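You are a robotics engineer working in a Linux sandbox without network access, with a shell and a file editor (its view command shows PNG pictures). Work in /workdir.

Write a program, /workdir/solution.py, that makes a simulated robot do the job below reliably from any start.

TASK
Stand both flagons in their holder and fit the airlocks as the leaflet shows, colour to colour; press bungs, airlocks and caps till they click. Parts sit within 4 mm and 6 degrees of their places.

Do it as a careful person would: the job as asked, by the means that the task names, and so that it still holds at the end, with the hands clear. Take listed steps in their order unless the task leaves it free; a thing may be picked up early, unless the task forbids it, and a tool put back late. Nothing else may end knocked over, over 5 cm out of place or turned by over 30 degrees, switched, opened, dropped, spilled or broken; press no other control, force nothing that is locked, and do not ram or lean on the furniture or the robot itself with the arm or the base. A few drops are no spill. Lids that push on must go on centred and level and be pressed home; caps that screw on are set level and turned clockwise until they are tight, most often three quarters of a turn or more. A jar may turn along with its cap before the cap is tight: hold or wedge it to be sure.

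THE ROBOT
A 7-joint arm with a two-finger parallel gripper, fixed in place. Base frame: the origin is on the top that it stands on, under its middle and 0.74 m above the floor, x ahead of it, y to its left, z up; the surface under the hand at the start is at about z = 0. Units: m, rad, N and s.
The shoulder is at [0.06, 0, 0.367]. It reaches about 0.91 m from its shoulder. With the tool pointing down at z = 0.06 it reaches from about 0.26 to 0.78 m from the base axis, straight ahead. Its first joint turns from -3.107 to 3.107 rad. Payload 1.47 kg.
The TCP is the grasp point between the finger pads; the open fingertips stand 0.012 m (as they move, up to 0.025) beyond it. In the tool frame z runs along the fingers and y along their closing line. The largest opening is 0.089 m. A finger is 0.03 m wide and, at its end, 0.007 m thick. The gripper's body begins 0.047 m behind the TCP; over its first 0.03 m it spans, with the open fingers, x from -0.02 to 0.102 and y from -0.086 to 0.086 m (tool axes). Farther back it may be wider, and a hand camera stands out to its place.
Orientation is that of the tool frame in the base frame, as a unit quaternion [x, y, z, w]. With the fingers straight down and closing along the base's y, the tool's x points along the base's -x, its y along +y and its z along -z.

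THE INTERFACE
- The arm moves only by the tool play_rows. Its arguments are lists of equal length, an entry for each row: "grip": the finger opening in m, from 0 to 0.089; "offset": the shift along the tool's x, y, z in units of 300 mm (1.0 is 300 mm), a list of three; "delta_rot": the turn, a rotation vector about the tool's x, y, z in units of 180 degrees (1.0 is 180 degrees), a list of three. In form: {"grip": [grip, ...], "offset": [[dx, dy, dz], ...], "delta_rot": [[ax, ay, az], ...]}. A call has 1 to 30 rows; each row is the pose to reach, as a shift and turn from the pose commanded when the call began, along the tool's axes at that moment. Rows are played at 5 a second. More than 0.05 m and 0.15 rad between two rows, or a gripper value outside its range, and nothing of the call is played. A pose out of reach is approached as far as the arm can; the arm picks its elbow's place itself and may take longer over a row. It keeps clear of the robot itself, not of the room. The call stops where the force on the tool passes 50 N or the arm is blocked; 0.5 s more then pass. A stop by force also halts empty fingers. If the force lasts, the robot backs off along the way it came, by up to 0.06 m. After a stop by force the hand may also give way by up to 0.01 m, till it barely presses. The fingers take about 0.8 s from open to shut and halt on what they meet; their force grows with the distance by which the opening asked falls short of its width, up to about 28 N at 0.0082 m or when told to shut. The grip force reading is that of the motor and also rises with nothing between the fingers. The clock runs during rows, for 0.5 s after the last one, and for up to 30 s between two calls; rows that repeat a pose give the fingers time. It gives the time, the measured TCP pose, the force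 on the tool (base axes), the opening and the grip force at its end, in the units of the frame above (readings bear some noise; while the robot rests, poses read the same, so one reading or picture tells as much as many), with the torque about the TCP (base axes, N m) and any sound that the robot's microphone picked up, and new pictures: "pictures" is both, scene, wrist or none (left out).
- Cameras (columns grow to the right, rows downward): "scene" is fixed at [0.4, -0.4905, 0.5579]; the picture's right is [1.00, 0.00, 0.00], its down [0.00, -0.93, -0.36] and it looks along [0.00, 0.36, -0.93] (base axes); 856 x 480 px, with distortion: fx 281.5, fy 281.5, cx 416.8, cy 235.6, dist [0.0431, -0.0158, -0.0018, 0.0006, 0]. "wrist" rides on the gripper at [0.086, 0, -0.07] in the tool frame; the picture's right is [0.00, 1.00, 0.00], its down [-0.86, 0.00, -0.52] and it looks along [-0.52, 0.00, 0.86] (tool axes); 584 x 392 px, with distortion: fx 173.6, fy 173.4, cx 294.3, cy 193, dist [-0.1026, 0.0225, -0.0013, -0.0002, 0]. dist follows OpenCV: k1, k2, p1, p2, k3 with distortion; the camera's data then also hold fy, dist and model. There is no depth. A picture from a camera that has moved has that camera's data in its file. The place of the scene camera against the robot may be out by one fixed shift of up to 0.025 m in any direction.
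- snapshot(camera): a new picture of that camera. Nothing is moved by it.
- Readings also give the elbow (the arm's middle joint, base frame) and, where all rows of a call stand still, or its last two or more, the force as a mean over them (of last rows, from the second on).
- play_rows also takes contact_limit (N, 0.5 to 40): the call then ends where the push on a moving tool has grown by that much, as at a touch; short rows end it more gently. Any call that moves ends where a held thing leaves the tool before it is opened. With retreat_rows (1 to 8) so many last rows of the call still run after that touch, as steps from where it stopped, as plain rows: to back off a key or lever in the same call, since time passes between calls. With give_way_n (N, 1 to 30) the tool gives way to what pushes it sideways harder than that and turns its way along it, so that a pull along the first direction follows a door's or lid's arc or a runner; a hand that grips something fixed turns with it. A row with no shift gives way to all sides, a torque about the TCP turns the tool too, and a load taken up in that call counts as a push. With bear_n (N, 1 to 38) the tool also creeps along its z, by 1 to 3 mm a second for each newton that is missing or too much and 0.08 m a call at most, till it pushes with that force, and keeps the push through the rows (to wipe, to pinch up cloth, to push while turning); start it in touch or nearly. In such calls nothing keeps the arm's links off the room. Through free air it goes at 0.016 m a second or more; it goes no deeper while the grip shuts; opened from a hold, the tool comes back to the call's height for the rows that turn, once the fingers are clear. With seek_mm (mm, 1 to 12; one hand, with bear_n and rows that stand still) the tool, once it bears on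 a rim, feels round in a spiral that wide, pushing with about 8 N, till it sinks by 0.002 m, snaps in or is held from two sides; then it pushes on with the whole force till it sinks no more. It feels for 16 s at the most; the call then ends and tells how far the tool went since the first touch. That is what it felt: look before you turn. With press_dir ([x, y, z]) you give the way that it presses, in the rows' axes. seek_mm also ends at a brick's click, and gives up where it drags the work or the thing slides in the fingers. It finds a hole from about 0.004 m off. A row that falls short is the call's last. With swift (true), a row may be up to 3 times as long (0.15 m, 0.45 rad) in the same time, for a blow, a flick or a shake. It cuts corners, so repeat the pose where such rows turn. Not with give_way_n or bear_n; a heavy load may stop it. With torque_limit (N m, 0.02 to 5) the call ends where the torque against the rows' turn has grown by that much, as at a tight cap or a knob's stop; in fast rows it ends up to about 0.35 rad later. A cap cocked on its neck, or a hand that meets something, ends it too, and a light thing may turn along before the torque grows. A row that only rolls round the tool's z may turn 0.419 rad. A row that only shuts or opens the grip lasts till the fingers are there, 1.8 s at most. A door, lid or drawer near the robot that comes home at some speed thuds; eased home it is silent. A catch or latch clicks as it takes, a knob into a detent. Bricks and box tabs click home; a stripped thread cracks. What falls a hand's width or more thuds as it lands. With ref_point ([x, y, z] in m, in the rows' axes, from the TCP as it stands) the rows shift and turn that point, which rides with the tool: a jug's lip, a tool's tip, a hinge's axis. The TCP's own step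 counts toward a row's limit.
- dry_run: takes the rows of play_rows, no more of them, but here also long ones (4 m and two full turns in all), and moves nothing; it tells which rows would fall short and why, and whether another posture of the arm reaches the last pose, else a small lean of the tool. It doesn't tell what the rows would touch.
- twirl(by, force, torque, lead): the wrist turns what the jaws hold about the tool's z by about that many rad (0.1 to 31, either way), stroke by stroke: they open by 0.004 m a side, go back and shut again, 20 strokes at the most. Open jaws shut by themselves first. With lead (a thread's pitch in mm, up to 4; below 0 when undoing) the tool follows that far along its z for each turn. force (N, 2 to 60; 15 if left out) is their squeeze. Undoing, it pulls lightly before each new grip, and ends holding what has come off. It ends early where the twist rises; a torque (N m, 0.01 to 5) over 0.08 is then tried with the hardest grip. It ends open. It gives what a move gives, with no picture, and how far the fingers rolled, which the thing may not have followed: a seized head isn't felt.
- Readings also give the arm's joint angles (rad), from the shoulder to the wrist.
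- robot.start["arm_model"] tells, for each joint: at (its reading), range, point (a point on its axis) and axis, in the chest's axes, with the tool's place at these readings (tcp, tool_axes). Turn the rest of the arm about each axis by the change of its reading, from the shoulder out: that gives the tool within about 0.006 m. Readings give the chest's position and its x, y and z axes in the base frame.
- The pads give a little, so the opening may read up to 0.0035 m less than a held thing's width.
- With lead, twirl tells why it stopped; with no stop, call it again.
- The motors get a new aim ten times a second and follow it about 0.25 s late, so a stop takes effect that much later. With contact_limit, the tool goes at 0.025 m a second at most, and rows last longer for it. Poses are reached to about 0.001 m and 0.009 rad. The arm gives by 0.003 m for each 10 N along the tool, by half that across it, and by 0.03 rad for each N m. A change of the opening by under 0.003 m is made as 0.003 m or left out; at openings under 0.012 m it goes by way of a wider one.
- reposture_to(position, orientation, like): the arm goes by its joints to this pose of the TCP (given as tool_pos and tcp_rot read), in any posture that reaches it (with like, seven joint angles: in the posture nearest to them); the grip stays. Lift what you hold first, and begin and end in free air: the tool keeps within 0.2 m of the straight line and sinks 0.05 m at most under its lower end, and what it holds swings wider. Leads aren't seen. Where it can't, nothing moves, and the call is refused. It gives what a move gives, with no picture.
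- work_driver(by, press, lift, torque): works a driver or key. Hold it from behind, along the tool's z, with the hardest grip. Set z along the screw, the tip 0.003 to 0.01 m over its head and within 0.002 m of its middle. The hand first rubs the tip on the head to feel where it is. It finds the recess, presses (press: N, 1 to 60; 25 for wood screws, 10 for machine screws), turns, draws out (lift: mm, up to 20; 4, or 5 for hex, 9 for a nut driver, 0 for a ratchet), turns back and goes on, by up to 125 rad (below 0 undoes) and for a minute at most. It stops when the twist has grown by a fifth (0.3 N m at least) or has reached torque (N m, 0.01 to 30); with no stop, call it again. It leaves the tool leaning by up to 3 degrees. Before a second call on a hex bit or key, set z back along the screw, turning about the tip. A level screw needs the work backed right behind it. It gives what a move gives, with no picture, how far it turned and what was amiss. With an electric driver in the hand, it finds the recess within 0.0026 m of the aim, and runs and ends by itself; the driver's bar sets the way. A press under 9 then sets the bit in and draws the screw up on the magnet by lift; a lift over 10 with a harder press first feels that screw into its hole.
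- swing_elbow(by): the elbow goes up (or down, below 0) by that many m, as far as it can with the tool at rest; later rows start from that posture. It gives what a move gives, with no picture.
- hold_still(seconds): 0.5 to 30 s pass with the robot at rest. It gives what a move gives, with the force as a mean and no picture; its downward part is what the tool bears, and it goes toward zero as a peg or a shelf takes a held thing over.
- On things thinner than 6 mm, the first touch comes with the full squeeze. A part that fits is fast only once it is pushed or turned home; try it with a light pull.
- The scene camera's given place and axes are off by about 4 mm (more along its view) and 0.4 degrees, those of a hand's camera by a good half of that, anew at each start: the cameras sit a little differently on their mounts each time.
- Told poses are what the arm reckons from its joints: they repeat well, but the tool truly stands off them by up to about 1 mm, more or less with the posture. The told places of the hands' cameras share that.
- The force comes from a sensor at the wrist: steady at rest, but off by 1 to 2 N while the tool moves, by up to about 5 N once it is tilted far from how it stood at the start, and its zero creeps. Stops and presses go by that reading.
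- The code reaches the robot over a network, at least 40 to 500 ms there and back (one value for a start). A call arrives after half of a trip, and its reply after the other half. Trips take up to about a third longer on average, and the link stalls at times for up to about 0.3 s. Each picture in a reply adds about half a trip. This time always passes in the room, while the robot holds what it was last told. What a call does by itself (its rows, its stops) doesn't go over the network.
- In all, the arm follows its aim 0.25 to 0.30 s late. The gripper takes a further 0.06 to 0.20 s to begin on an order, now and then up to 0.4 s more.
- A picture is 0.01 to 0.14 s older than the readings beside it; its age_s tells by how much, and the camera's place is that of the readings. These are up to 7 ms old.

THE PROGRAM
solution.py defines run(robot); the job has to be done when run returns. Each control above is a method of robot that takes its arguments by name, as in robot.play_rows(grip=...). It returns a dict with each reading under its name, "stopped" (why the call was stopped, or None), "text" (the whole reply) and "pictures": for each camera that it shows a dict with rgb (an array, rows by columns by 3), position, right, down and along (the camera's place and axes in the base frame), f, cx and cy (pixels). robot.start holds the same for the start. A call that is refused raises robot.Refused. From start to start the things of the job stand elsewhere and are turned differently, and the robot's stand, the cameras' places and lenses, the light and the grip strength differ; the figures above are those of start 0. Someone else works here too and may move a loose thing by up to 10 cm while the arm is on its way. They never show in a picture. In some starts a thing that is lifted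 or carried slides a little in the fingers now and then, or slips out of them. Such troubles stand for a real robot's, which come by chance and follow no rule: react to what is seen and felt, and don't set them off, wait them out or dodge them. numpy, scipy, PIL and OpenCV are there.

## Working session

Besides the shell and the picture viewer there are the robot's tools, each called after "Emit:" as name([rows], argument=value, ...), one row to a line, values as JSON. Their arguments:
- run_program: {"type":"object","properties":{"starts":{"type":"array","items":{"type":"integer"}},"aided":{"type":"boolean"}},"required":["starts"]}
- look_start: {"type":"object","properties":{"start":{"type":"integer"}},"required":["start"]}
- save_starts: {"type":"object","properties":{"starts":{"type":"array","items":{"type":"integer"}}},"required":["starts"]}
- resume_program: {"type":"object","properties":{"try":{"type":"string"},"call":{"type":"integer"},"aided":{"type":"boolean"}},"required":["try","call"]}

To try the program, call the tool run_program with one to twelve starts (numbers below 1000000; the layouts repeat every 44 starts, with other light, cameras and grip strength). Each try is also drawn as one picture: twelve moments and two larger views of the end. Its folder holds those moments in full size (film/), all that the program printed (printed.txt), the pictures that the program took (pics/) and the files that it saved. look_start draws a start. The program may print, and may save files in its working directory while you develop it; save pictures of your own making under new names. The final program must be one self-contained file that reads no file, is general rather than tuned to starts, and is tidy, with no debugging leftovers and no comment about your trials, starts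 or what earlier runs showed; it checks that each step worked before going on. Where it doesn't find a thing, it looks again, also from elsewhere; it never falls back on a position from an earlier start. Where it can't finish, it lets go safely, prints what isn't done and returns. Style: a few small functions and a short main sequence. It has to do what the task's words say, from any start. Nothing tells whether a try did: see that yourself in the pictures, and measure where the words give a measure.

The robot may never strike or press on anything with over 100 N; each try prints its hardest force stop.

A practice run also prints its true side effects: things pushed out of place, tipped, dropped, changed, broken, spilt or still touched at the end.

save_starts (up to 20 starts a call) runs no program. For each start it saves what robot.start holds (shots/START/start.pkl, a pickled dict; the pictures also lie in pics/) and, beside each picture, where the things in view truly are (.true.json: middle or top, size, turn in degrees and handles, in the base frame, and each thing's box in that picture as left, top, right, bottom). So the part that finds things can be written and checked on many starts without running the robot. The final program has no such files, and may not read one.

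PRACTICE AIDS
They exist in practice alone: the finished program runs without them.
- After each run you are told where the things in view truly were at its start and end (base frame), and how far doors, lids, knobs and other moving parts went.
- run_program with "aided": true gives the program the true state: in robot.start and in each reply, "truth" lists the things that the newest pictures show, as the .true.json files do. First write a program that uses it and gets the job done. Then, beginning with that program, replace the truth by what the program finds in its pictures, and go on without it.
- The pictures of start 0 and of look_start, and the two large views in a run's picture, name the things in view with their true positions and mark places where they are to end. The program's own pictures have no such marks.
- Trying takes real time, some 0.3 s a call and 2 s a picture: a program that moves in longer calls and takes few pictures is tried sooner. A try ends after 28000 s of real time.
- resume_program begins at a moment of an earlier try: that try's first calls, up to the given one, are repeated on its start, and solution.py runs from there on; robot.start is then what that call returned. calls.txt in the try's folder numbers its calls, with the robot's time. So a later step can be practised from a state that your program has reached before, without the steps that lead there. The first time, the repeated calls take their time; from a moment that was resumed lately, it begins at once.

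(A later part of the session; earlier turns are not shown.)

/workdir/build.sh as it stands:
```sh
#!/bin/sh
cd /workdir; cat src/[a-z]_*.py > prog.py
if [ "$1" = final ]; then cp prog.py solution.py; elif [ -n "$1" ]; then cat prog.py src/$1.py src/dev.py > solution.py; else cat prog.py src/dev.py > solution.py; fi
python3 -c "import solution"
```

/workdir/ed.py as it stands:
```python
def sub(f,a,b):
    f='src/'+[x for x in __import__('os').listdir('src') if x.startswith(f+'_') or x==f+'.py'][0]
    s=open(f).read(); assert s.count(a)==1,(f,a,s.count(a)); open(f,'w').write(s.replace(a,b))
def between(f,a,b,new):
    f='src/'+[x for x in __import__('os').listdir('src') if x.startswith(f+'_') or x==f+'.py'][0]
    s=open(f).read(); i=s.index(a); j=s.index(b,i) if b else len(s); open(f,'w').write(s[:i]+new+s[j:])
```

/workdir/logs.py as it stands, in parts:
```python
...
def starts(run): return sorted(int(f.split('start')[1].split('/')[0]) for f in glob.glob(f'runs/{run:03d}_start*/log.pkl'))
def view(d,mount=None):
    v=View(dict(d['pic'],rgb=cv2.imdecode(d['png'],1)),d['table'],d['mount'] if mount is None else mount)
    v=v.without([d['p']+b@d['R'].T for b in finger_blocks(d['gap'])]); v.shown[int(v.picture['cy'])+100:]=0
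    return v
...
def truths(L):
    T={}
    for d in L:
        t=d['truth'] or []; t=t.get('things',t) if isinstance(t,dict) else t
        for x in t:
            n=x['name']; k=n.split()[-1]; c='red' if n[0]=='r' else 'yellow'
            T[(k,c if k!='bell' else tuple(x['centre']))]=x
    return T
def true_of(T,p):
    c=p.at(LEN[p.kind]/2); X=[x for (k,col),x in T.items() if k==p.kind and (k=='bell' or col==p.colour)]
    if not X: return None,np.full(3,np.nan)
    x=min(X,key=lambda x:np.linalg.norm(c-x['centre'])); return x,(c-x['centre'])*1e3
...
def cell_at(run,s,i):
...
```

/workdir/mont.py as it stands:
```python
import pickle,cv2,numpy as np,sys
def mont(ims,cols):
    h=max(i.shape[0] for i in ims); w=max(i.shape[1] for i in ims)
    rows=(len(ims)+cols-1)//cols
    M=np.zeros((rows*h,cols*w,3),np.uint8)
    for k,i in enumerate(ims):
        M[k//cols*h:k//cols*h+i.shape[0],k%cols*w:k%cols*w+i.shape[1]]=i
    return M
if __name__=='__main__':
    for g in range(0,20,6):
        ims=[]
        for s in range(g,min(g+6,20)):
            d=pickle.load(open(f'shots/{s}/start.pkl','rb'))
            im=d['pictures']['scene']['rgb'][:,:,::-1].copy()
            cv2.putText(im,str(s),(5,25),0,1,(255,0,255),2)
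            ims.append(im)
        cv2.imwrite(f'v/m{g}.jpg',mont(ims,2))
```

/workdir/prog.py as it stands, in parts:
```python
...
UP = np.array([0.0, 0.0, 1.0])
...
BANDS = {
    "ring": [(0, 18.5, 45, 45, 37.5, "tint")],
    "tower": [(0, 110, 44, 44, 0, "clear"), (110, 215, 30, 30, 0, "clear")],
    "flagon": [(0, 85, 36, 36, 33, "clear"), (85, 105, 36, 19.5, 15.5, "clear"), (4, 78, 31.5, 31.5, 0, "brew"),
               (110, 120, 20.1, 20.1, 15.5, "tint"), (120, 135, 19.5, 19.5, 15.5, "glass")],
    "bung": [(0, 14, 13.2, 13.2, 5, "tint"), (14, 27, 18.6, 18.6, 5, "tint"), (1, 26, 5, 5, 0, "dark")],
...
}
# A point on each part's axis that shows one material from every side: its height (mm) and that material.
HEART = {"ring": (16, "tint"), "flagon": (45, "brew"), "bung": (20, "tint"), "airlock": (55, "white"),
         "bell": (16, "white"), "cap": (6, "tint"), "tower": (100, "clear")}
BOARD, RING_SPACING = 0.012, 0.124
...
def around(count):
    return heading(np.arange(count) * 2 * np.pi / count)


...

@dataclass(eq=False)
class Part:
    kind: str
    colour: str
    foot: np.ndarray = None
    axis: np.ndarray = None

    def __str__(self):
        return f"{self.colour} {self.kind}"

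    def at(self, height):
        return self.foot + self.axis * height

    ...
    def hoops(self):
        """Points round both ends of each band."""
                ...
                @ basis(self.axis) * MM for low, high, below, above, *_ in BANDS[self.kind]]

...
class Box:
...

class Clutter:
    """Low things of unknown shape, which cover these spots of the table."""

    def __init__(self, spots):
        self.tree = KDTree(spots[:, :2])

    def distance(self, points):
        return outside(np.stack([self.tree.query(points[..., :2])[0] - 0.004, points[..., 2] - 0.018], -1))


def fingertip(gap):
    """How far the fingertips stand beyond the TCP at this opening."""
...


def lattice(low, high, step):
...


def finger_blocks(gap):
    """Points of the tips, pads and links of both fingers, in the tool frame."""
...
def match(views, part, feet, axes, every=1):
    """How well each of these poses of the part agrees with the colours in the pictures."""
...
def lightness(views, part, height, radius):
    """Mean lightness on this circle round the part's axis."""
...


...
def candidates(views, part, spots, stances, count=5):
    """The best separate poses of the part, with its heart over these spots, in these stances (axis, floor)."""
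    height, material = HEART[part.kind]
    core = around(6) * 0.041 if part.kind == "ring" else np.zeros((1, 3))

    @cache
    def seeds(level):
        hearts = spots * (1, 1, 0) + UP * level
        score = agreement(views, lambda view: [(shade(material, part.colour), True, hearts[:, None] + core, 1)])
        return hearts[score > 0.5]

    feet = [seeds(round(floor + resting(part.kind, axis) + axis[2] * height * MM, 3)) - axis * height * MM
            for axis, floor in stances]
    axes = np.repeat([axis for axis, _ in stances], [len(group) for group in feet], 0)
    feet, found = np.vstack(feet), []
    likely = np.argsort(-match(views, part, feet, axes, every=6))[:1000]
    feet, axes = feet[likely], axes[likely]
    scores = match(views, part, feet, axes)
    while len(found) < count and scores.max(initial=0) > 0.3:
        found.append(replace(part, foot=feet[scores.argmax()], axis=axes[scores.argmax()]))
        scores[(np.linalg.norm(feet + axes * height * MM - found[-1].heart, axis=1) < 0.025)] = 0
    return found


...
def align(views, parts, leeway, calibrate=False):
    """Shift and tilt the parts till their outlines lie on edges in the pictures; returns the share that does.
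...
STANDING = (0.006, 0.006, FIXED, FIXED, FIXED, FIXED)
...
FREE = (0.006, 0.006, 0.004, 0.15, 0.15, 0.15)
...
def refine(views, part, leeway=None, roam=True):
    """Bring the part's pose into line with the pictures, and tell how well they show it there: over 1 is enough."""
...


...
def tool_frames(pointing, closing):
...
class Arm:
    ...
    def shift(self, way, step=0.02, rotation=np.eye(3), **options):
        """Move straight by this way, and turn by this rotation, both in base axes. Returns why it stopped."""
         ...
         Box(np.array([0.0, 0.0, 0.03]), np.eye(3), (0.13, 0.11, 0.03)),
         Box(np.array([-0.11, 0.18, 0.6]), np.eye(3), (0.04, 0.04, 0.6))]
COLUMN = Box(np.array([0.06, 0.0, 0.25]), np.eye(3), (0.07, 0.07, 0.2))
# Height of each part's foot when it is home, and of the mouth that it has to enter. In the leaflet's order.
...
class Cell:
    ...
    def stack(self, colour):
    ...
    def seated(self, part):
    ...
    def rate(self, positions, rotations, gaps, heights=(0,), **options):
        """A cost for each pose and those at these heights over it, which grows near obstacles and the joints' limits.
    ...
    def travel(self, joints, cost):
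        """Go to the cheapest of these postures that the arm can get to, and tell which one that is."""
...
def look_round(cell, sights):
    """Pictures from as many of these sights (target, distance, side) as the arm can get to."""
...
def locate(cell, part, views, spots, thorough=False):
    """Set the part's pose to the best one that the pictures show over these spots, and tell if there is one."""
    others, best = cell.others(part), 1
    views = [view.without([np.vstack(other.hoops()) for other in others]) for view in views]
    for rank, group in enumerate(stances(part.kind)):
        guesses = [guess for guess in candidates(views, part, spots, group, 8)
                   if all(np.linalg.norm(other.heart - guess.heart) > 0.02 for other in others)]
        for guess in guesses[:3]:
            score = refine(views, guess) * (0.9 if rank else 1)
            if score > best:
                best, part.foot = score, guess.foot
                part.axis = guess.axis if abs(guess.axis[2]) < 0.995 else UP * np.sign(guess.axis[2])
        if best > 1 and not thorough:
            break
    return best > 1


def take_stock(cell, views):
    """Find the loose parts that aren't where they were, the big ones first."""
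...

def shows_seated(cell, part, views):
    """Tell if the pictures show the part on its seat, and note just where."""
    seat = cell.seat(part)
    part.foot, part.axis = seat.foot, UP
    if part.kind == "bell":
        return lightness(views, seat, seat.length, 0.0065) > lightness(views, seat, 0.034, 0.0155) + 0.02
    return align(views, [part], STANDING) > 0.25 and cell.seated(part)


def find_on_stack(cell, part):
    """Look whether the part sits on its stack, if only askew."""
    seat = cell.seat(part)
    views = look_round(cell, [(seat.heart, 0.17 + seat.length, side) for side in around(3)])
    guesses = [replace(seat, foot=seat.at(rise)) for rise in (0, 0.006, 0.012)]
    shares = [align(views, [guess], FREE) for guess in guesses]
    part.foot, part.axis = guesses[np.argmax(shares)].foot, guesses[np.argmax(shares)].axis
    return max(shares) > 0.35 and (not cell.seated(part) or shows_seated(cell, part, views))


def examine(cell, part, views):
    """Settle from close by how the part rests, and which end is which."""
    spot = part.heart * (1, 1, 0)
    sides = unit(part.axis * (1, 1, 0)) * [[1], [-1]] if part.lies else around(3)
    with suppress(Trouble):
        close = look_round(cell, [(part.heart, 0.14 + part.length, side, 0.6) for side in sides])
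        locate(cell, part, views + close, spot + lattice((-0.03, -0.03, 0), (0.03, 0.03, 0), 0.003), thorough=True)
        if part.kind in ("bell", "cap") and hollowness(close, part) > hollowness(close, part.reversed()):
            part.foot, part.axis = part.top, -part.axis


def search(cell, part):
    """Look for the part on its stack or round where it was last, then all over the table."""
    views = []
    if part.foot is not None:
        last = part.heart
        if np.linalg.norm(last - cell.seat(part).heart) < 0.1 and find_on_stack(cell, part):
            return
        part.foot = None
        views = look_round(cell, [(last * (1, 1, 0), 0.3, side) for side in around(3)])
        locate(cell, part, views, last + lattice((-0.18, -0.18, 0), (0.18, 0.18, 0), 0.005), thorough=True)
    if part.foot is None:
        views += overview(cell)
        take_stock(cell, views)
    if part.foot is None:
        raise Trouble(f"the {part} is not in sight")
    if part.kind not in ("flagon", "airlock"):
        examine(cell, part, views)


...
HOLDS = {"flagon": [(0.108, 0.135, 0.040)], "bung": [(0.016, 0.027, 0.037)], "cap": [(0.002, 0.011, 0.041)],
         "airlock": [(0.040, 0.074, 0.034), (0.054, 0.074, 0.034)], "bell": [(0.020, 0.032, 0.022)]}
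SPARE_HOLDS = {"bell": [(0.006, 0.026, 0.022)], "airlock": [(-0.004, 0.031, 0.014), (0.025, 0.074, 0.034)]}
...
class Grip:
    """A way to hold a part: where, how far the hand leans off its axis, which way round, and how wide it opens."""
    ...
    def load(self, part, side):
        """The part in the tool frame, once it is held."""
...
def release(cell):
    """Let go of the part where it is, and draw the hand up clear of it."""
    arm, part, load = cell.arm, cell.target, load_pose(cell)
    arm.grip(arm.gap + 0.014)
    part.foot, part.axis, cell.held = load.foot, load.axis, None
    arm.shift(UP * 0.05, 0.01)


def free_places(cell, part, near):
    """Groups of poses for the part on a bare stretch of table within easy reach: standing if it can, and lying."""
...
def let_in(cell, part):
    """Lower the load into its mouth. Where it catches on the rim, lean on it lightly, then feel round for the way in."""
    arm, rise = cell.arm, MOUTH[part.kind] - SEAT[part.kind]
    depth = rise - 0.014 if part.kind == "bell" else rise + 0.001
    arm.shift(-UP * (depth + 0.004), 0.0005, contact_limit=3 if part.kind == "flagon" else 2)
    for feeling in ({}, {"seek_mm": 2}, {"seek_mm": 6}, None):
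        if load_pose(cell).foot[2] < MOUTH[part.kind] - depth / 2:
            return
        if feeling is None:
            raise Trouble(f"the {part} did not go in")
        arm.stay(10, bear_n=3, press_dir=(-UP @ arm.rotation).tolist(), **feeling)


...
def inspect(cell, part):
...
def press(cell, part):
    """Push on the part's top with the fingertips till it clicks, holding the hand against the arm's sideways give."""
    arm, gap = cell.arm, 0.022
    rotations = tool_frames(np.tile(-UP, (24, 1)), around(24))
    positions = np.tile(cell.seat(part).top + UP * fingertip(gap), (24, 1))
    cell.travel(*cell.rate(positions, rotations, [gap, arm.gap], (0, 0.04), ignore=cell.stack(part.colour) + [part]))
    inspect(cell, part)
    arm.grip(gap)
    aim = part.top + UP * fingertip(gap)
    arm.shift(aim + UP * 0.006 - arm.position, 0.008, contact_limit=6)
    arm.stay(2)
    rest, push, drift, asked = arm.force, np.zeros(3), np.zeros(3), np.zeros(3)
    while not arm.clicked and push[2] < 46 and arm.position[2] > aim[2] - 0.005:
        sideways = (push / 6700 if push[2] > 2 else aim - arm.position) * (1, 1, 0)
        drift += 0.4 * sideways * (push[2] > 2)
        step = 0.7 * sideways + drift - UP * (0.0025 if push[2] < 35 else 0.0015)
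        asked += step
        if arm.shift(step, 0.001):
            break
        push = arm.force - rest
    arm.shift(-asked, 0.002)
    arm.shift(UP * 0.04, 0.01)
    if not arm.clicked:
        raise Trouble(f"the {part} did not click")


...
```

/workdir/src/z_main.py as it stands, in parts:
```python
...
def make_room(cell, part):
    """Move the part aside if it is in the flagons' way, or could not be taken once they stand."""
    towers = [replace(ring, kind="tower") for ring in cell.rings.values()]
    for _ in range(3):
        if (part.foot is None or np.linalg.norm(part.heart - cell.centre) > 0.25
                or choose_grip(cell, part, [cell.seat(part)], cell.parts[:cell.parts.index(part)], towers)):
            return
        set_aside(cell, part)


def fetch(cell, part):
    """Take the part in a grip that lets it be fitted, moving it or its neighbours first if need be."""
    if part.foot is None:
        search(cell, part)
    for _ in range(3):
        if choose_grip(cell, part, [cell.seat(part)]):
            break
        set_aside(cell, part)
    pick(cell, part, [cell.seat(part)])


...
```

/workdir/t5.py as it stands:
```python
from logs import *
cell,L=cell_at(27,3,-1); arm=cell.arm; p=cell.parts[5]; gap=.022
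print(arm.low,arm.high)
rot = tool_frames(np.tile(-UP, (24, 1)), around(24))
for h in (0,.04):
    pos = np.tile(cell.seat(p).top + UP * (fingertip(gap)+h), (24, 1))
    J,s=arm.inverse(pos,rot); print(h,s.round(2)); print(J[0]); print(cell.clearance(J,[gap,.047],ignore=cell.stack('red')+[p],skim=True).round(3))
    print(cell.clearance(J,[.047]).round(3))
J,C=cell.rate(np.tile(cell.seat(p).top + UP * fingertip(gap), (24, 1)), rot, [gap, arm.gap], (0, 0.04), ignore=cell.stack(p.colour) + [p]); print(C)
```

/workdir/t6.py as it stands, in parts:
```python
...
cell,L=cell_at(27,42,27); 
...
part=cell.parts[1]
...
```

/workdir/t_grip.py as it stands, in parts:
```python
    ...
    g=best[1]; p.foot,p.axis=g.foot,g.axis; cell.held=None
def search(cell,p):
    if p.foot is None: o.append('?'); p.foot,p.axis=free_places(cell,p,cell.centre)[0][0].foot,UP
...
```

View /workdir/v/a.jpg

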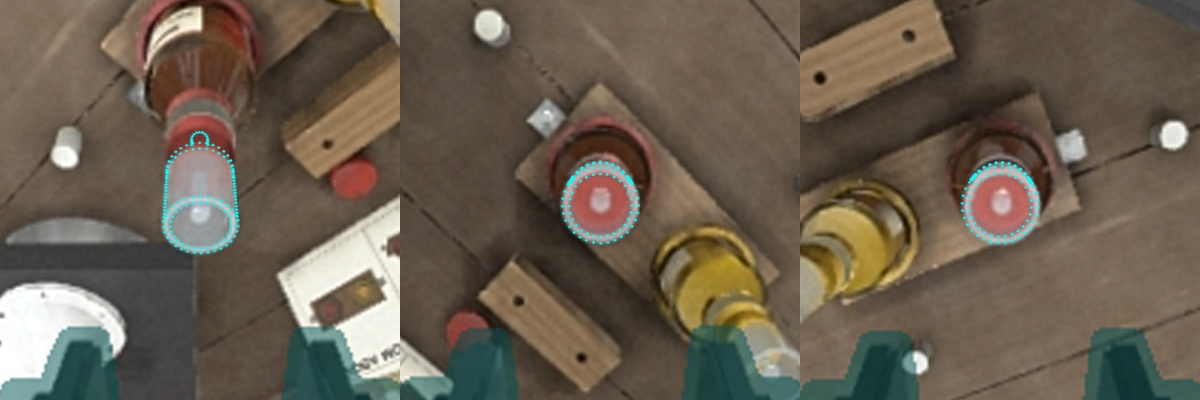

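```bash
cd /workdir && python3 - <<'E'
from ed import *
# neck, post, seeds
sub('a','''# A point on each part's axis''','''BANDS.update(neck=BANDS["flagon"][3:], pole=[(0, 1200, 32, 32, 0, "clear")])
# A point on each part's axis''')
sub('a','''"tower": (100, "clear")}''','''"tower": (100, "clear"), "neck": (115, "tint")}''')
sub('e',''',
         Box(np.array([-0.11, 0.18, 0.6]), np.eye(3), (0.04, 0.04, 0.6))]''',''', Post(np.array([-0.11, 0.18]), 0.033)]''')
sub('a','''BANDS.update(neck=BANDS["flagon"][3:], pole=[(0, 1200, 32, 32, 0, "clear")])''','''BANDS["neck"] = BANDS["flagon"][3:]''')
sub('a','''class Clutter:''','''@dataclass(eq=False)
class Post:
    place: np.ndarray
    radius: float

    def distance(self, points):
        return np.linalg.norm(points[..., :2] - self.place, axis=-1) - self.radius


class Clutter:''')
sub('b','''    core = around(6) * 0.041 if part.kind == "ring" else np.zeros((1, 3))
''','''    radius, least = {"ring": (0.041, 0.5), "flagon": (0.03, 0.2)}.get(part.kind, (0, 0.5))
    core = around(6 if radius else 1) * radius
''')
sub('b','hearts[score > 0.5]','hearts[score > least]')
sub('f','''candidates(views, part, spots, group, 8)''','''candidates(views, part, spots, group, 10)''')
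sub('f','''        for guess in guesses[:3]:
            score =''','''        for count, guess in enumerate(guesses):
            if count > 2 and best > 1:
                break
            score =''')
between('f','def shows_seated','def examine','''def shows_seated(cell, part, views):
    """Tell if the pictures show the part on its seat, and note just where."""
    seen = replace(cell.seat(part), kind="neck" if part.kind == "flagon" else part.kind)
    if part.kind == "bell":
        shows = lightness(views, seen, seen.length, 0.0065) > lightness(views, seen, 0.034, 0.0155) + 0.02
    else:
        shows = align(views, [seen], STANDING) > 0.25
    part.foot, part.axis = seen.foot, UP
    return shows and cell.seated(part)


def find_on_stack(cell, part):
    """Look whether the part sits on its stack, if only askew."""
    seat = cell.seat(part)
    views = look_round(cell, [(seat.heart, 0.17 + seat.length, side) for side in around(3)])
    if part.kind in ("flagon", "bell") and shows_seated(cell, part, views):
        return True
    guesses = [replace(seat, foot=seat.at(rise)) for rise in (0, 0.006, 0.012)]
    scores = [refine(views, guess, FREE, roam=False) for guess in guesses]
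    part.foot, part.axis = guesses[np.argmax(scores)].foot, guesses[np.argmax(scores)].axis
    return shows_seated(cell, part, views) if cell.seated(part) else max(scores) > 1


''')
between('f','def search','    if part.foot is None:\n        views += overview','''def search(cell, part):
    """Look for the part on its stack or round where it was last, then all over the table."""
    views, last = [], None if part.foot is None else part.heart
    due = part is cell.parts[len(cell.done)]
    if due and (last is None or np.linalg.norm(last - cell.seat(part).heart) < 0.1) and find_on_stack(cell, part):
        return
    part.foot = None
    if last is not None:
        views = look_round(cell, [(last * (1, 1, 0), 0.3, side) for side in around(3)])
        locate(cell, part, views, last + lattice((-0.18, -0.18, 0), (0.18, 0.18, 0), 0.005), thorough=True)
''')
sub('g','''    arm.shift(UP * 0.05, 0.01)


def free_places''','''    lowest = (arm.position + np.vstack(finger_blocks(arm.gap)) @ arm.rotation.T)[:, 2].min()
    arm.shift(UP * max(np.vstack(load.hoops())[:, 2].max() + 0.015 - lowest, 0.05), 0.01)


def free_places''')
sub('z','''    towers = [replace(ring, kind="tower") for ring in cell.rings.values()]
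    for _ in range(3):
        if (part.foot is None or np.linalg.norm''','''    towers = [replace(ring, kind="tower") for ring in cell.rings.values()]
    if part.foot is None:
        search(cell, part)
    for _ in range(3):
        if (np.linalg.norm''')
sub('g','''    rotations = tool_frames(np.tile(-UP, (24, 1)), around(24))
    positions = np.tile(cell.seat(part).top + UP * fingertip(gap), (24, 1))
    cell.travel(*cell.rate(positions, rotations, [gap, arm.gap], (0, 0.04), ignore=cell.stack(part.colour) + [part]))
    inspect(cell, part)
    arm.grip(gap)
    aim = part.top + UP * fingertip(gap)
''','''    options = list(product([Grip(part.length, gap, lean, -0.015 * (not lean), 1, 0) for lean in (0, 0.3)], around(24)[:, None]))
    poses = [np.concatenate(items) for items in zip(*(grip.poses(cell.seat(part), side) for grip, side in options))]
    joints, cost = cell.rate(*poses, [gap, arm.gap], (0, 0.04), ignore=cell.stack(part.colour) + [part])
    grip, side = options[cell.travel(joints, cost + [30 * grip.lean for grip, _ in options])]
    inspect(cell, part)
    arm.grip(gap)
    aim = grip.poses(part, side)[0][0]
''')
E
./build.sh; timeout 100 python3 t5.py | tail -n 1; timeout 200 python3 t6.py | tail -n 16
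```

```text
[6.093 6.129 6.163 7.72    inf 6.543 5.223 5.189 5.185 5.195 5.253 5.315 5.381 5.45  5.521 5.592 5.662 5.731 5.796 5.857 5.914 5.965 6.012 6.054]
[ 0.374 -0.387  0.036] [ 0.383 -0.924  0.   ] 0.57 -> 3.17 [ 0.364 -0.39   0.033] [ 0.491 -0.871  0.031]
[ 0.335 -0.407  0.05 ] [ 0.707 -0.707  0.   ] 0.49 -> 3.26 [ 0.364 -0.39   0.034] [ 0.491 -0.871  0.024]
[ 0.344 -0.342  0.036] [ 0.383 -0.924  0.   ] 0.37 -> 0.45 [ 0.342 -0.343  0.053] [ 0.52  -0.836 -0.176]
[ 0.389 -0.372  0.05 ] [ 0.383 -0.924  0.   ] 0.36 -> 2.74 [ 0.368 -0.386  0.053] [ 0.452 -0.884 -0.118]
[ 0.355 -0.407  0.066] [ 0.707 -0.707  0.   ] 0.35 -> 2.18 [ 0.364 -0.388  0.056] [ 0.478 -0.866 -0.145]

0.6718378931627211
[ 0.391 -0.439  0.   ] [0. 0. 1.] 0.34 -> 0.22 [ 0.391 -0.435 -0.   ] [-0.  0.  1.]
[ 0.386 -0.414  0.   ] [0. 0. 1.] 0.30 -> 0.27 [ 0.387 -0.42   0.   ] [0. 0. 1.]

[ 0.379 -0.382  0.036] [ 0.383 -0.924  0.   ] 0.61 -> 2.88 [ 0.365 -0.389  0.035] [ 0.479 -0.878  0.015]
[ 0.335 -0.407  0.05 ] [ 0.707 -0.707  0.   ] 0.48 -> 2.87 [ 0.365 -0.389  0.037] [ 0.481 -0.877  0.001]
[ 0.359 -0.342  0.05 ] [ 0.383 -0.924  0.   ] 0.41 -> 0.42 [ 0.352 -0.346  0.05 ] [ 0.448 -0.894  0.002]
[ 0.325 -0.362  0.036] [ 0.707 -0.707  0.   ] 0.36 -> 0.52 [ 0.338 -0.343  0.053] [ 0.496 -0.839 -0.223]
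[ 0.36  -0.382  0.066] [ 0.707 -0.707  0.   ] 0.36 -> 2.72 [ 0.365 -0.389  0.039] [ 0.483 -0.875 -0.018]
```

```bash
cd /workdir && cat > t_stock.py <<'E'
"t_stock.py run [starts]: redo take_stock on logged survey views; prints errors"
from logs import *
import sys,time
run=int(sys.argv[1])
for s in map(int,sys.argv[2:]) if sys.argv[2:] else starts(run):
    L=load(run,s); I=[i for i,d in enumerate(L[:14]) if d['tag'][2]=='overview']; cell,L=cell_at(run,s,I[-1]+1)
    V=[view(L[i],cell.mount) for i in I]; T=truths(L[:I[-1]+1]); cell.done=[]
    for p in cell.parts: p.foot=None
    t=time.time(); take_stock(cell,V); o=[]
    for p in cell.parts:
        if p.foot is None: o.append(f'MISSING {p}'); continue
        x,e=true_of(T,p); tilt=np.degrees(np.arccos(p.axis[2]))
        o.append('%.0f'%np.linalg.norm(e)+('' if x and abs(tilt-x['tilt'])<8 else f'TILT({p})'))
    print(s,'%.0fs'%(time.time()-t),*o,flush=True)
E
(timeout 550 python3 t_stock.py 27 2 3 9 15 22 23 24 > v/o1.txt 2>&1 & (timeout 250 python3 t_stock.py 27 25 27 42; timeout 250 python3 t_stock.py 25) > v/o2.txt 2>&1; wait); cat v/o1.txt v/o2.txt
```

```text
2 32s 1 1 1 1 1 1 1 0 1 1
3 24s 1 2 1 1 1 1 1 1 2 2
9 22s 1 1 1 1 1 2 1 1 1 1
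15 26s 1 1 1 1 1 1 1 1 1 1
22 24s 1 1 1 1 1 1 1 1 1 1
23 25s 3 1 1 2 1 2 1 1 1 1
24 27s 1 1 1 1 1 0 1 0 1 1
25 30s 1 1 1 1 1 1 1 1 1 1
27 24s 1 1 1 1 1 1 1 1 1 1
42 21s 1 1 1 1 1 1 1 1 1 1
0 31s 1 1 1 1 1 1 1 0 1 1
3 24s 1 2 1 1 1 1 1 1 2 2
7 25s 1 1 1 1 1 1 1 0 1 1
13 25s 1 1 1 1 1 1 1 1 1 1
```

```bash
cd /workdir && python3 - <<'E'
import glob,re,numpy as np
for f in sorted(glob.glob('runs/02[57]_start*/trace.txt')):
    o=[]; kind=None
    for l in open(f):
        m=re.match(r'pick \w+ (\w+) ok',l)
        if m: kind=m[1]
        if l.startswith('sight_load'):
            n=[float(x) for x in re.findall(r'-?\d+\.?\d*(?:e-?\d+)?',l)]
            nom=dict(flagon=66,bung=182,airlock=195,bell=249,cap=249)[kind]
            if len(n)>=10: o.append('%s%+.0f(%.0f,%+.0f,t%d)'%(kind[:2],n[2]-nom,np.hypot(n[6],n[7]),n[8],n[9]))
    print(f[5:16],*o)
E
```

```text
025_start0/ fl+0(1,+1,t0) fl+0(1,+1,t0) bu-0(1,+0,t1) bu+1(1,+1,t1) ai+0(2,+0,t2) ai+1(1,+2,t2) be-0(2,-0,t0) be+1(1,+1,t0) ca-2(1,-2,t5) ca+6(0,+1,t1)
025_start13 fl+1(1,+0,t0) fl+0(3,+1,t0) bu-0(1,+1,t1) bu+0(1,-0,t1) ai-1(0,+0,t2) ai-0(0,+2,t3) be-0(0,-0,t0) be+2(1,+2,t0) ca-1(1,-0,t0) ca-0(0,-0,t0)
025_start3/ fl+2(1,+1,t1) fl-1(2,-0,t0) bu+0(1,+1,t1) bu+1(2,+1,t1) ai-0(1,-1,t1)
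025_start7/ fl-0(1,+0,t0) fl+0(2,+1,t0) bu+0(0,+1,t0) bu-0(0,+1,t0) ai+2(1,+4,t2) ai+2(2,+0,t0) be+2(1,+2,t0) be+0(2,+1,t0) ca+0(1,-0,t0) ca+1(1,+0,t0)
027_start15 fl+1(1,+2,t1) fl-0(2,-1,t0) bu-1(1,+1,t0) bu+1(2,+1,t0)
027_start2/ fl+0(0,-0,t0) fl+0(1,-0,t0) bu+0(1,-0,t0) bu+1(1,+1,t0) ai+0(0,+2,t1) ai-1(1,+0,t0) be+0(1,+1,t0) be-0(3,+1,t0) ca+1(1,+0,t0) ca+5(0,-1,t1)
027_start22 fl+2(1,+1,t0) fl-0(2,+0,t0) bu-2(2,-0,t0) bu+0(1,+1,t0) ai-0(2,+1,t2) ai+0(2,+1,t1) be+0(0,+0,t0) be-1(1,+1,t2) ca+2(1,+1,t0) ca+5(1,+1,t0)
027_start23 fl+0(1,-1,t1) fl-0(6,-2,t5) bu-0(0,+0,t1) bu-1(1,-1,t0) ai+0(2,+1,t0) ai-0(2,-1,t1) be+1(2,+1,t1) be+1(1,-1,t0) ca+0(1,-0,t0) ca-3(2,+0,t0)
027_start24 fl+1(1,+2,t1) fl-0(1,-1,t0) bu+0(0,+0,t1) bu-1(1,-0,t0) ai+0(0,+1,t1) ai+1(0,+2,t1) be-0(0,-0,t1) be-1(1,+0,t0) ca+1(1,+0,t0) ca+0(1,-0,t0)
027_start25 fl-0(1,+0,t0) fl+0(1,-0,t0) bu+0(0,+1,t0) bu+0(1,+1,t0)
027_start27 fl+1(1,+0,t0) fl-0(2,+0,t1) bu-1(1,-1,t0) bu+1(0,+2,t0) ai+0(1,+0,t1) ai-0(1,-0,t1) be-0(2,+1,t0) be+2(1,+2,t0) ca+0(1,-0,t0) ca-0(1,-1,t0)
027_start3/ fl+1(2,+1,t0) fl-0(2,+0,t1) bu+0(1,+1,t0) bu+0(1,+2,t0) ai+0(1,+2,t2) ai-0(1,-1,t1)
027_start42 fl+1(1,+1,t1) fl+1(2,+2,t1) bu-0(1,+0,t0) bu+0(0,+1,t1) ai-1(1,-1,t0) ai-0(1,+1,t1)
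027_start9/ fl-0(1,-1,t3) fl-0(1,+1,t1) bu+0(2,+1,t0) bu+0(1,-0,t1) ai+1(1,+1,t1) ai+1(1,+2,t1) be+0(1,+0,t0) be+0(0,+1,t0) ca+1(0,+0,t0) ca+2(1,+1,t0)
```

```bash
cd /workdir && python3 - <<'E'
from ed import *
sub('g','"bell": [(0.020, 0.032, 0.022)]}','"bell": [(0.024, 0.032, 0.022)]}')
sub('g','depth = rise - 0.014 if part.kind == "bell" else rise + 0.001','depth = HOLDS["bell"][0][0] if part.kind == "bell" else rise + 0.001')
sub('g','''    arm.grip(arm.gap + 0.014)
    part.foot''','''    arm.grip(arm.gap + 0.004)
    arm.grip(arm.opening + 0.010)
    part.foot''')
E
./build.sh
```

```text
(no output)
```

Emit:
run_program(starts=[3,15,42,30,41,28,21,29,20,17], aided=true)

```text
start 3: the program ran to its end; ended at 768 s after 377 calls; force stops 0; side effects: none; picture: runs/028_start3/film.png
truly, at the start (base frame, m): flower brew flagon middle [0.281, 0.182, 0.068], turned -112.0 degrees; airlock bell middle [0.559, -0.329, 0.016], turned -53.0 degrees; root brew flagon middle [0.453, -0.324, 0.068], turned 13.0 degrees; airlock bell middle [0.22, -0.036, 0.016], turned 50.0 degrees; yellow bung middle [0.458, -0.065, 0.014], turned 147.0 degrees; yellow airlock middle [0.171, -0.079, 0.017], turned 110.0 degrees; yellow airlock cap middle [0.41, -0.507, 0.006], turned -31.0 degrees; red bung middle [0.332, -0.059, 0.014], turned 35.0 degrees; red airlock middle [0.145, -0.26, 0.017], turned 99.0 degrees; red airlock cap middle [0.335, -0.443, 0.006], turned 26.0 degrees
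truly, at the end (base frame, m): flower brew flagon middle [0.374, -0.223, 0.08], turned 172.0 degrees; airlock bell middle [0.373, -0.222, 0.196], turned -11.0 degrees; root brew flagon middle [0.286, -0.133, 0.08], turned -33.0 degrees; airlock bell middle [0.285, -0.134, 0.196], turned 17.0 degrees; yellow bung middle [0.374, -0.223, 0.147], turned 118.0 degrees; yellow airlock middle [0.374, -0.223, 0.177], turned 118.0 degrees; yellow airlock cap middle [0.374, -0.223, 0.212], turned -61.0 degrees; red bung middle [0.286, -0.133, 0.147], turned -31.0 degrees; red airlock middle [0.286, -0.133, 0.177], turned 29.0 degrees; red airlock cap middle [0.286, -0.133, 0.212], turned -35.0 degrees; airlock block middle [0.242, -0.267, 0.017], turned 135.0 degrees; airlock leaflet middle [0.109, -0.43, 0.133], turned 134.0 degrees
Setback: the fingers did not close on the yellow bell.
Both flagons stand in the holder with their airlocks fitted.

start 15: the program ran to its end; ended at 694 s after 366 calls; force stops 0; side effects: none; picture: runs/028_start15/film.png
truly, at the start (base frame, m): flower brew flagon middle [0.294, 0.258, 0.068], turned -103.0 degrees; airlock bell middle [0.379, 0.561, 0.016], turned -148.0 degrees; root brew flagon middle [0.106, 0.535, 0.068], turned 177.0 degrees; airlock bell middle [0.381, 0.304, 0.016], turned 41.0 degrees; yellow bung middle [0.126, 0.631, 0.014], turned 135.0 degrees; yellow airlock middle [0.268, 0.409, 0.049], turned 142.0 degrees; yellow airlock cap middle [0.323, 0.718, 0.006], turned 71.0 degrees; red bung middle [0.101, 0.307, 0.014], turned 18.0 degrees; red airlock middle [0.255, 0.655, 0.017], turned 42.0 degrees; red airlock cap middle [0.186, 0.231, 0.006], turned -116.0 degrees
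truly, at the end (base frame, m): flower brew flagon middle [0.241, 0.522, 0.08], turned -118.0 degrees; root brew flagon middle [0.242, 0.398, 0.08], turned 177.0 degrees; yellow bung middle [0.241, 0.522, 0.147], turned 136.0 degrees; yellow airlock middle [0.241, 0.522, 0.177], turned 118.0 degrees; yellow airlock cap middle [0.241, 0.522, 0.212], turned 117.0 degrees; red bung middle [0.242, 0.398, 0.147], turned 18.0 degrees; red airlock middle [0.242, 0.398, 0.177], turned 44.0 degrees; red airlock cap middle [0.242, 0.398, 0.212], turned -131.0 degrees; airlock block middle [0.367, 0.46, 0.017], turned -90.0 degrees; airlock leaflet middle [0.545, 0.34, 0.133], turned -83.0 degrees
Both flagons stand in the holder with their airlocks fitted.

start 42: the program ran to its end; ended at 1282 s after 570 calls; force stops 0; side effects: none; picture: runs/028_start42/film.png
truly, at the start (base frame, m): flower brew flagon middle [0.378, -0.043, 0.068], turned -41.0 degrees; airlock bell middle [0.468, -0.143, 0.016], turned 129.0 degrees; root brew flagon middle [0.346, -0.423, 0.068], turned 155.0 degrees; airlock bell middle [0.202, -0.02, 0.016], turned 105.0 degrees; yellow bung middle [0.585, -0.282, 0.014], turned -161.0 degrees; yellow airlock middle [0.471, -0.251, 0.017], turned 125.0 degrees; yellow airlock cap middle [0.403, -0.332, 0.006], turned 55.0 degrees; red bung middle [0.309, 0.062, 0.014], turned 35.0 degrees; red airlock middle [0.372, -0.222, 0.033], turned 93.0 degrees; red airlock cap middle [0.162, -0.279, 0.006], turned 41.0 degrees
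truly, at the end (base frame, m): flower brew flagon middle [0.375, -0.223, 0.08], turned -10.0 degrees; airlock bell middle [0.375, -0.222, 0.196], turned 81.0 degrees; root brew flagon middle [0.287, -0.135, 0.08], turned -87.0 degrees; airlock bell middle [0.288, -0.133, 0.196], turned -135.0 degrees; yellow bung middle [0.375, -0.223, 0.147], turned 151.0 degrees; yellow airlock middle [0.375, -0.223, 0.177], turned 62.0 degrees; yellow airlock cap middle [0.375, -0.223, 0.212], turned 100.0 degrees; red bung middle [0.287, -0.135, 0.147], turned 4.0 degrees; red airlock middle [0.287, -0.135, 0.177], turned -117.0 degrees; red airlock cap middle [0.287, -0.135, 0.212], turned -19.0 degrees; airlock block middle [0.242, -0.267, 0.017], turned 135.0 degrees; airlock leaflet middle [0.109, -0.438, 0.133], turned 135.0 degrees
Setback: the yellow flagon is not where it was.
Setback: the red bell did not go in.
Setback: the red bell did not go in.
Setback: the red bell did not go in.
Setback: the red bell did not go in.
Both flagons stand in the holder with their airlocks fitted.

start 30: the program ran to its end; ended at 783 s after 375 calls; force stops 0; side effects: none; picture: runs/028_start30/film.png
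truly, at the start (base frame, m): flower brew flagon middle [0.231, -0.194, 0.068], turned -57.0 degrees; airlock bell middle [0.538, -0.079, 0.016], turned 67.0 degrees; root brew flagon middle [0.663, -0.299, 0.068], turned -124.0 degrees; airlock bell middle [0.402, -0.013, 0.016], turned -94.0 degrees; yellow bung middle [0.491, -0.445, 0.014], turned 133.0 degrees; yellow airlock middle [0.316, -0.131, 0.017], turned 142.0 degrees; yellow airlock cap middle [0.633, -0.449, 0.006], turned -118.0 degrees; red bung middle [0.288, 0.004, 0.014], turned 88.0 degrees; red airlock middle [0.49, -0.277, 0.049], turned -10.0 degrees; red airlock cap middle [0.474, -0.115, 0.006], turned 150.0 degrees; airlock block middle [0.349, -0.302, 0.017], turned 135.0 degrees; airlock leaflet middle [0.296, -0.52, 0.133], turned 136.0 degrees
truly, at the end (base frame, m): flower brew flagon middle [0.48, -0.258, 0.08], turned -85.0 degrees; airlock bell middle [0.479, -0.258, 0.196], turned 65.0 degrees; root brew flagon middle [0.393, -0.171, 0.08], turned 175.0 degrees; airlock bell middle [0.393, -0.17, 0.196], turned -155.0 degrees; yellow bung middle [0.48, -0.258, 0.147], turned 149.0 degrees; yellow airlock middle [0.48, -0.258, 0.177], turned 30.0 degrees; yellow airlock cap middle [0.48, -0.258, 0.212], turned -72.0 degrees; red bung middle [0.393, -0.171, 0.147], turned 87.0 degrees; red airlock middle [0.393, -0.171, 0.177], turned -15.0 degrees; red airlock cap middle [0.393, -0.171, 0.212], turned 120.0 degrees; airlock block middle [0.349, -0.302, 0.017], turned 135.0 degrees; airlock leaflet middle [0.296, -0.52, 0.133], turned 136.0 degrees
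Both flagons stand in the holder with their airlocks fitted.

start 41: the program ran to its end; ended at 643 s after 348 calls; force stops 0; side effects: none; picture: runs/028_start41/film.png
truly, at the start (base frame, m): flower brew flagon middle [0.427, 0.319, 0.068], turned 131.0 degrees; airlock bell middle [0.681, 0.248, 0.016], turned -24.0 degrees; root brew flagon middle [0.749, 0.071, 0.068], turned 179.0 degrees; airlock bell middle [0.257, 0.211, 0.016], turned -157.0 degrees; yellow bung middle [0.58, 0.229, 0.014], turned -174.0 degrees; yellow airlock middle [0.659, 0.172, 0.017], turned -111.0 degrees; yellow airlock cap middle [0.622, 0.369, 0.006], turned 176.0 degrees; red bung middle [0.55, 0.323, 0.014], turned -178.0 degrees; red airlock middle [0.398, 0.185, 0.049], turned -150.0 degrees; red airlock cap middle [0.586, 0.059, 0.006], turned -127.0 degrees; airlock block middle [0.46, 0.033, 0.017], turned -180.0 degrees
truly, at the end (base frame, m): flower brew flagon middle [0.522, 0.157, 0.08], turned 101.0 degrees; airlock bell middle [0.521, 0.157, 0.196], turned -67.0 degrees; root brew flagon middle [0.398, 0.159, 0.08], turned -167.0 degrees; airlock bell middle [0.397, 0.16, 0.196], turned -174.0 degrees; yellow bung middle [0.522, 0.157, 0.147], turned 155.0 degrees; yellow airlock middle [0.522, 0.157, 0.177], turned -56.0 degrees; yellow airlock cap middle [0.522, 0.157, 0.212], turned 116.0 degrees; red bung middle [0.398, 0.159, 0.147], turned 136.0 degrees; red airlock middle [0.398, 0.159, 0.177], turned 30.0 degrees; red airlock cap middle [0.398, 0.159, 0.212], turned -52.0 degrees; airlock block middle [0.46, 0.033, 0.017], turned -180.0 degrees; airlock leaflet middle [0.489, -0.175, 0.133], turned 179.0 degrees
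Both flagons stand in the holder with their airlocks fitted.

start 28: the program ran to its end; ended at 604 s after 339 calls; force stops 0; side effects: none; picture: runs/028_start28/film.png
truly, at the start (base frame, m): flower brew flagon middle [0.269, -0.319, 0.068], turned -49.0 degrees; airlock bell middle [0.276, -0.412, 0.016], turned 137.0 degrees; root brew flagon middle [0.158, -0.664, 0.068], turned -102.0 degrees; airlock bell middle [0.036, -0.195, 0.016], turned 119.0 degrees; yellow bung middle [0.225, -0.547, 0.014], turned 77.0 degrees; yellow airlock middle [-0.059, -0.672, 0.017], turned -155.0 degrees; yellow airlock cap middle [0.184, -0.477, 0.006], turned 130.0 degrees; red bung middle [0.31, -0.149, 0.014], turned 75.0 degrees; red airlock middle [0.012, -0.533, 0.017], turned -24.0 degrees; red airlock cap middle [0.07, -0.655, 0.006], turned -95.0 degrees; airlock block middle [-0.017, -0.41, 0.017], turned 90.0 degrees
truly, at the end (base frame, m): flower brew flagon middle [0.108, -0.471, 0.08], turned -50.0 degrees; airlock bell middle [0.107, -0.47, 0.196], turned 119.0 degrees; root brew flagon middle [0.107, -0.347, 0.08], turned 147.0 degrees; airlock bell middle [0.109, -0.345, 0.196], turned 89.0 degrees; yellow bung middle [0.108, -0.471, 0.147], turned 45.0 degrees; yellow airlock middle [0.108, -0.471, 0.177], turned -179.0 degrees; yellow airlock cap middle [0.108, -0.471, 0.212], turned 130.0 degrees; red bung middle [0.107, -0.347, 0.147], turned 60.0 degrees; red airlock middle [0.107, -0.347, 0.177], turned 33.0 degrees; red airlock cap middle [0.107, -0.347, 0.212], turned -20.0 degrees; airlock block middle [-0.017, -0.41, 0.017], turned 90.0 degrees; airlock leaflet middle [-0.216, -0.4, 0.133], turned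 94.0 degrees
Setback: the red flagon is not where it was.
Both flagons stand in the holder with their airlocks fitted.

start 21: the program ran to its end; ended at 335 s after 123 calls; force stops 0; side effects: none; picture: runs/028_start21/film.png
truly, at the start (base frame, m): flower brew flagon middle [0.34, -0.165, 0.068], turned -72.0 degrees; airlock bell middle [-0.028, -0.601, 0.016], turned 79.0 degrees; root brew flagon middle [0.069, -0.559, 0.068], turned 16.0 degrees; airlock bell middle [0.215, -0.425, 0.016], turned 53.0 degrees; yellow bung middle [0.021, -0.655, 0.014], turned -59.0 degrees; yellow airlock middle [-0.024, -0.458, 0.017], turned -39.0 degrees; yellow airlock cap middle [0.322, -0.447, 0.006], turned 3.0 degrees; red bung middle [0.242, -0.191, 0.014], turned -131.0 degrees; red airlock middle [0.036, -0.353, 0.016], turned -180.0 degrees; red airlock cap middle [0.016, -0.209, 0.006], turned -7.0 degrees; airlock block middle [-0.007, -0.351, 0.017], turned 96.0 degrees
truly, at the end (base frame, m): flower brew flagon middle [0.34, -0.165, 0.068], turned -72.0 degrees; airlock bell middle [-0.028, -0.601, 0.016], turned 79.0 degrees; root brew flagon middle [0.069, -0.559, 0.068], turned 16.0 degrees; airlock bell middle [0.215, -0.425, 0.016], turned 53.0 degrees; yellow bung middle [0.021, -0.655, 0.014], turned -59.0 degrees; yellow airlock middle [0.247, -0.562, 0.017], turned -92.0 degrees; yellow airlock cap middle [0.322, -0.447, 0.006], turned 3.0 degrees; red bung middle [0.242, -0.191, 0.014], turned -131.0 degrees; red airlock middle [0.036, -0.353, 0.016], turned -180.0 degrees; red airlock cap middle [0.016, -0.209, 0.006], turned -7.0 degrees; leaf blotter middle [0.063, -0.742, 0.016], turned 180.0 degrees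; short slatted rest middle [0.063, -0.785, 0.007], turned 90.0 degrees; airlock block middle [-0.007, -0.351, 0.017], turned 96.0 degrees
Setback: there is no room to take the red airlock.
Setback: there is no room to take the red airlock.
Setback: there is no room to take the red airlock.
Setback: there is no room to take the red airlock.
Setback: there is no room to take the red airlock.
Setback: there is no room to take the red airlock.
Setback: there is no room to take the red airlock.
Setback: there is no room to take the red airlock.
Stopped after too many setbacks. Not done: yellow flagon, red flagon, yellow bung, red bung, yellow airlock, red airlock, yellow bell, red bell, yellow cap, red cap

start 29: the program ran to its end; ended at 765 s after 357 calls; force stops 0; side effects: none; picture: runs/028_start29/film.png
truly, at the start (base frame, m): flower brew flagon middle [0.788, 0.273, 0.068], turned -30.0 degrees; airlock bell middle [0.508, 0.121, 0.016], turned 0.0 degrees; root brew flagon middle [0.365, 0.327, 0.068], turned -125.0 degrees; airlock bell middle [0.87, 0.163, 0.016], turned 66.0 degrees; yellow bung middle [0.278, 0.189, 0.014], turned 78.0 degrees; yellow airlock middle [0.266, 0.385, 0.017], turned -53.0 degrees; yellow airlock cap middle [0.491, 0.045, 0.006], turned -37.0 degrees; red bung middle [0.564, 0.1, 0.014], turned -97.0 degrees; red airlock middle [0.745, 0.15, 0.017], turned 69.0 degrees; red airlock cap middle [0.645, 0.371, 0.006], turned 169.0 degrees
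truly, at the end (base frame, m): flower brew flagon middle [0.478, 0.243, 0.08], turned -30.0 degrees; airlock bell middle [0.478, 0.244, 0.196], turned 45.0 degrees; root brew flagon middle [0.602, 0.242, 0.08], turned -127.0 degrees; airlock bell middle [0.602, 0.242, 0.196], turned 28.0 degrees; yellow bung middle [0.478, 0.243, 0.147], turned 114.0 degrees; yellow airlock middle [0.478, 0.243, 0.177], turned -73.0 degrees; yellow airlock cap middle [0.478, 0.243, 0.212], turned 8.0 degrees; red bung middle [0.602, 0.242, 0.147], turned -68.0 degrees; red airlock middle [0.602, 0.242, 0.177], turned 133.0 degrees; red airlock cap middle [0.602, 0.242, 0.212], turned 124.0 degrees; airlock block middle [0.54, 0.367, 0.017], turned 0.0 degrees; airlock leaflet middle [0.556, 0.533, 0.133], turned -4.0 degrees
Setback: the red airlock did not go in.
Both flagons stand in the holder with their airlocks fitted.

start 20: the program ran to its end; ended at 699 s after 372 calls; force stops 0; side effects: none; picture: runs/028_start20/film.png
truly, at the start (base frame, m): flower brew flagon middle [0.08, -0.302, 0.068], turned 92.0 degrees; airlock bell middle [0.156, -0.62, 0.016], turned -169.0 degrees; root brew flagon middle [0.048, -0.624, 0.068], turned -24.0 degrees; airlock bell middle [0.391, -0.441, 0.016], turned -26.0 degrees; yellow bung middle [0.274, -0.701, 0.014], turned 92.0 degrees; yellow airlock middle [0.287, -0.562, 0.017], turned 63.0 degrees; yellow airlock cap middle [0.424, -0.711, 0.006], turned 116.0 degrees; red bung middle [0.283, -0.167, 0.014], turned 166.0 degrees; red airlock middle [0.326, -0.254, 0.017], turned -29.0 degrees; red airlock cap middle [0.019, -0.44, 0.006], turned 2.0 degrees; airlock block middle [0.083, -0.46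, 0.017], turned 90.0 degrees
truly, at the end (base frame, m): flower brew flagon middle [0.208, -0.523, 0.08], turned 152.0 degrees; root brew flagon middle [0.208, -0.399, 0.08], turned -39.0 degrees; airlock bell middle [0.207, -0.522, 0.196], turned -55.0 degrees; yellow bung middle [0.208, -0.523, 0.147], turned 63.0 degrees; yellow airlock middle [0.208, -0.523, 0.177], turned -15.0 degrees; yellow airlock cap middle [0.208, -0.523, 0.212], turned 71.0 degrees; red bung middle [0.208, -0.399, 0.147], turned 92.0 degrees; red airlock middle [0.208, -0.399, 0.177], turned -17.0 degrees; red airlock cap middle [0.208, -0.399, 0.212], turned 2.0 degrees; airlock block middle [0.083, -0.46, 0.017], turned 90.0 degrees; airlock leaflet middle [-0.126, -0.51, 0.133], turned 92.0 degrees
Setback: the yellow airlock did not click.
Both flagons stand in the holder with their airlocks fitted.

start 17: the program ran to its end; ended at 799 s after 384 calls; force stops 0; side effects: none; picture: runs/028_start17/film.png
truly, at the start (base frame, m): flower brew flagon middle [0.246, -0.266, 0.068], turned -154.0 degrees; airlock bell middle [0.639, -0.271, 0.016], turned 75.0 degrees; root brew flagon middle [0.729, -0.37, 0.068], turned 36.0 degrees; airlock bell middle [0.392, -0.049, 0.016], turned -137.0 degrees; yellow bung middle [0.461, -0.429, 0.014], turned -18.0 degrees; yellow airlock middle [0.37, -0.087, 0.017], turned -72.0 degrees; yellow airlock cap middle [0.657, -0.151, 0.006], turned 71.0 degrees; red bung middle [0.145, -0.23, 0.014], turned 66.0 degrees; red airlock middle [0.732, -0.137, 0.017], turned -75.0 degrees; red airlock cap middle [0.327, -0.422, 0.006], turned -161.0 degrees
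truly, at the end (base frame, m): flower brew flagon middle [0.521, -0.241, 0.08], turned 67.0 degrees; airlock bell middle [0.521, -0.243, 0.196], turned 75.0 degrees; root brew flagon middle [0.398, -0.243, 0.08], turned -40.0 degrees; yellow bung middle [0.521, -0.241, 0.147], turned -2.0 degrees; yellow airlock middle [0.521, -0.241, 0.177], turned -61.0 degrees; yellow airlock cap middle [0.521, -0.241, 0.212], turned 86.0 degrees; red bung middle [0.398, -0.243, 0.147], turned 139.0 degrees; red airlock middle [0.398, -0.243, 0.177], turned -134.0 degrees; red airlock cap middle [0.398, -0.243, 0.212], turned -145.0 degrees; airlock block middle [0.46, -0.367, 0.017], turned -180.0 degrees; airlock leaflet middle [0.472, -0.582, 0.133], turned 180.0 degrees
Setback: the yellow flagon is not where it was.
Setback: the yellow flagon did not come up (stopped in row 5: the held thing left the tool; the commanded pose is now the measured one).
Both flagons stand in the holder with their airlocks fitted.
```

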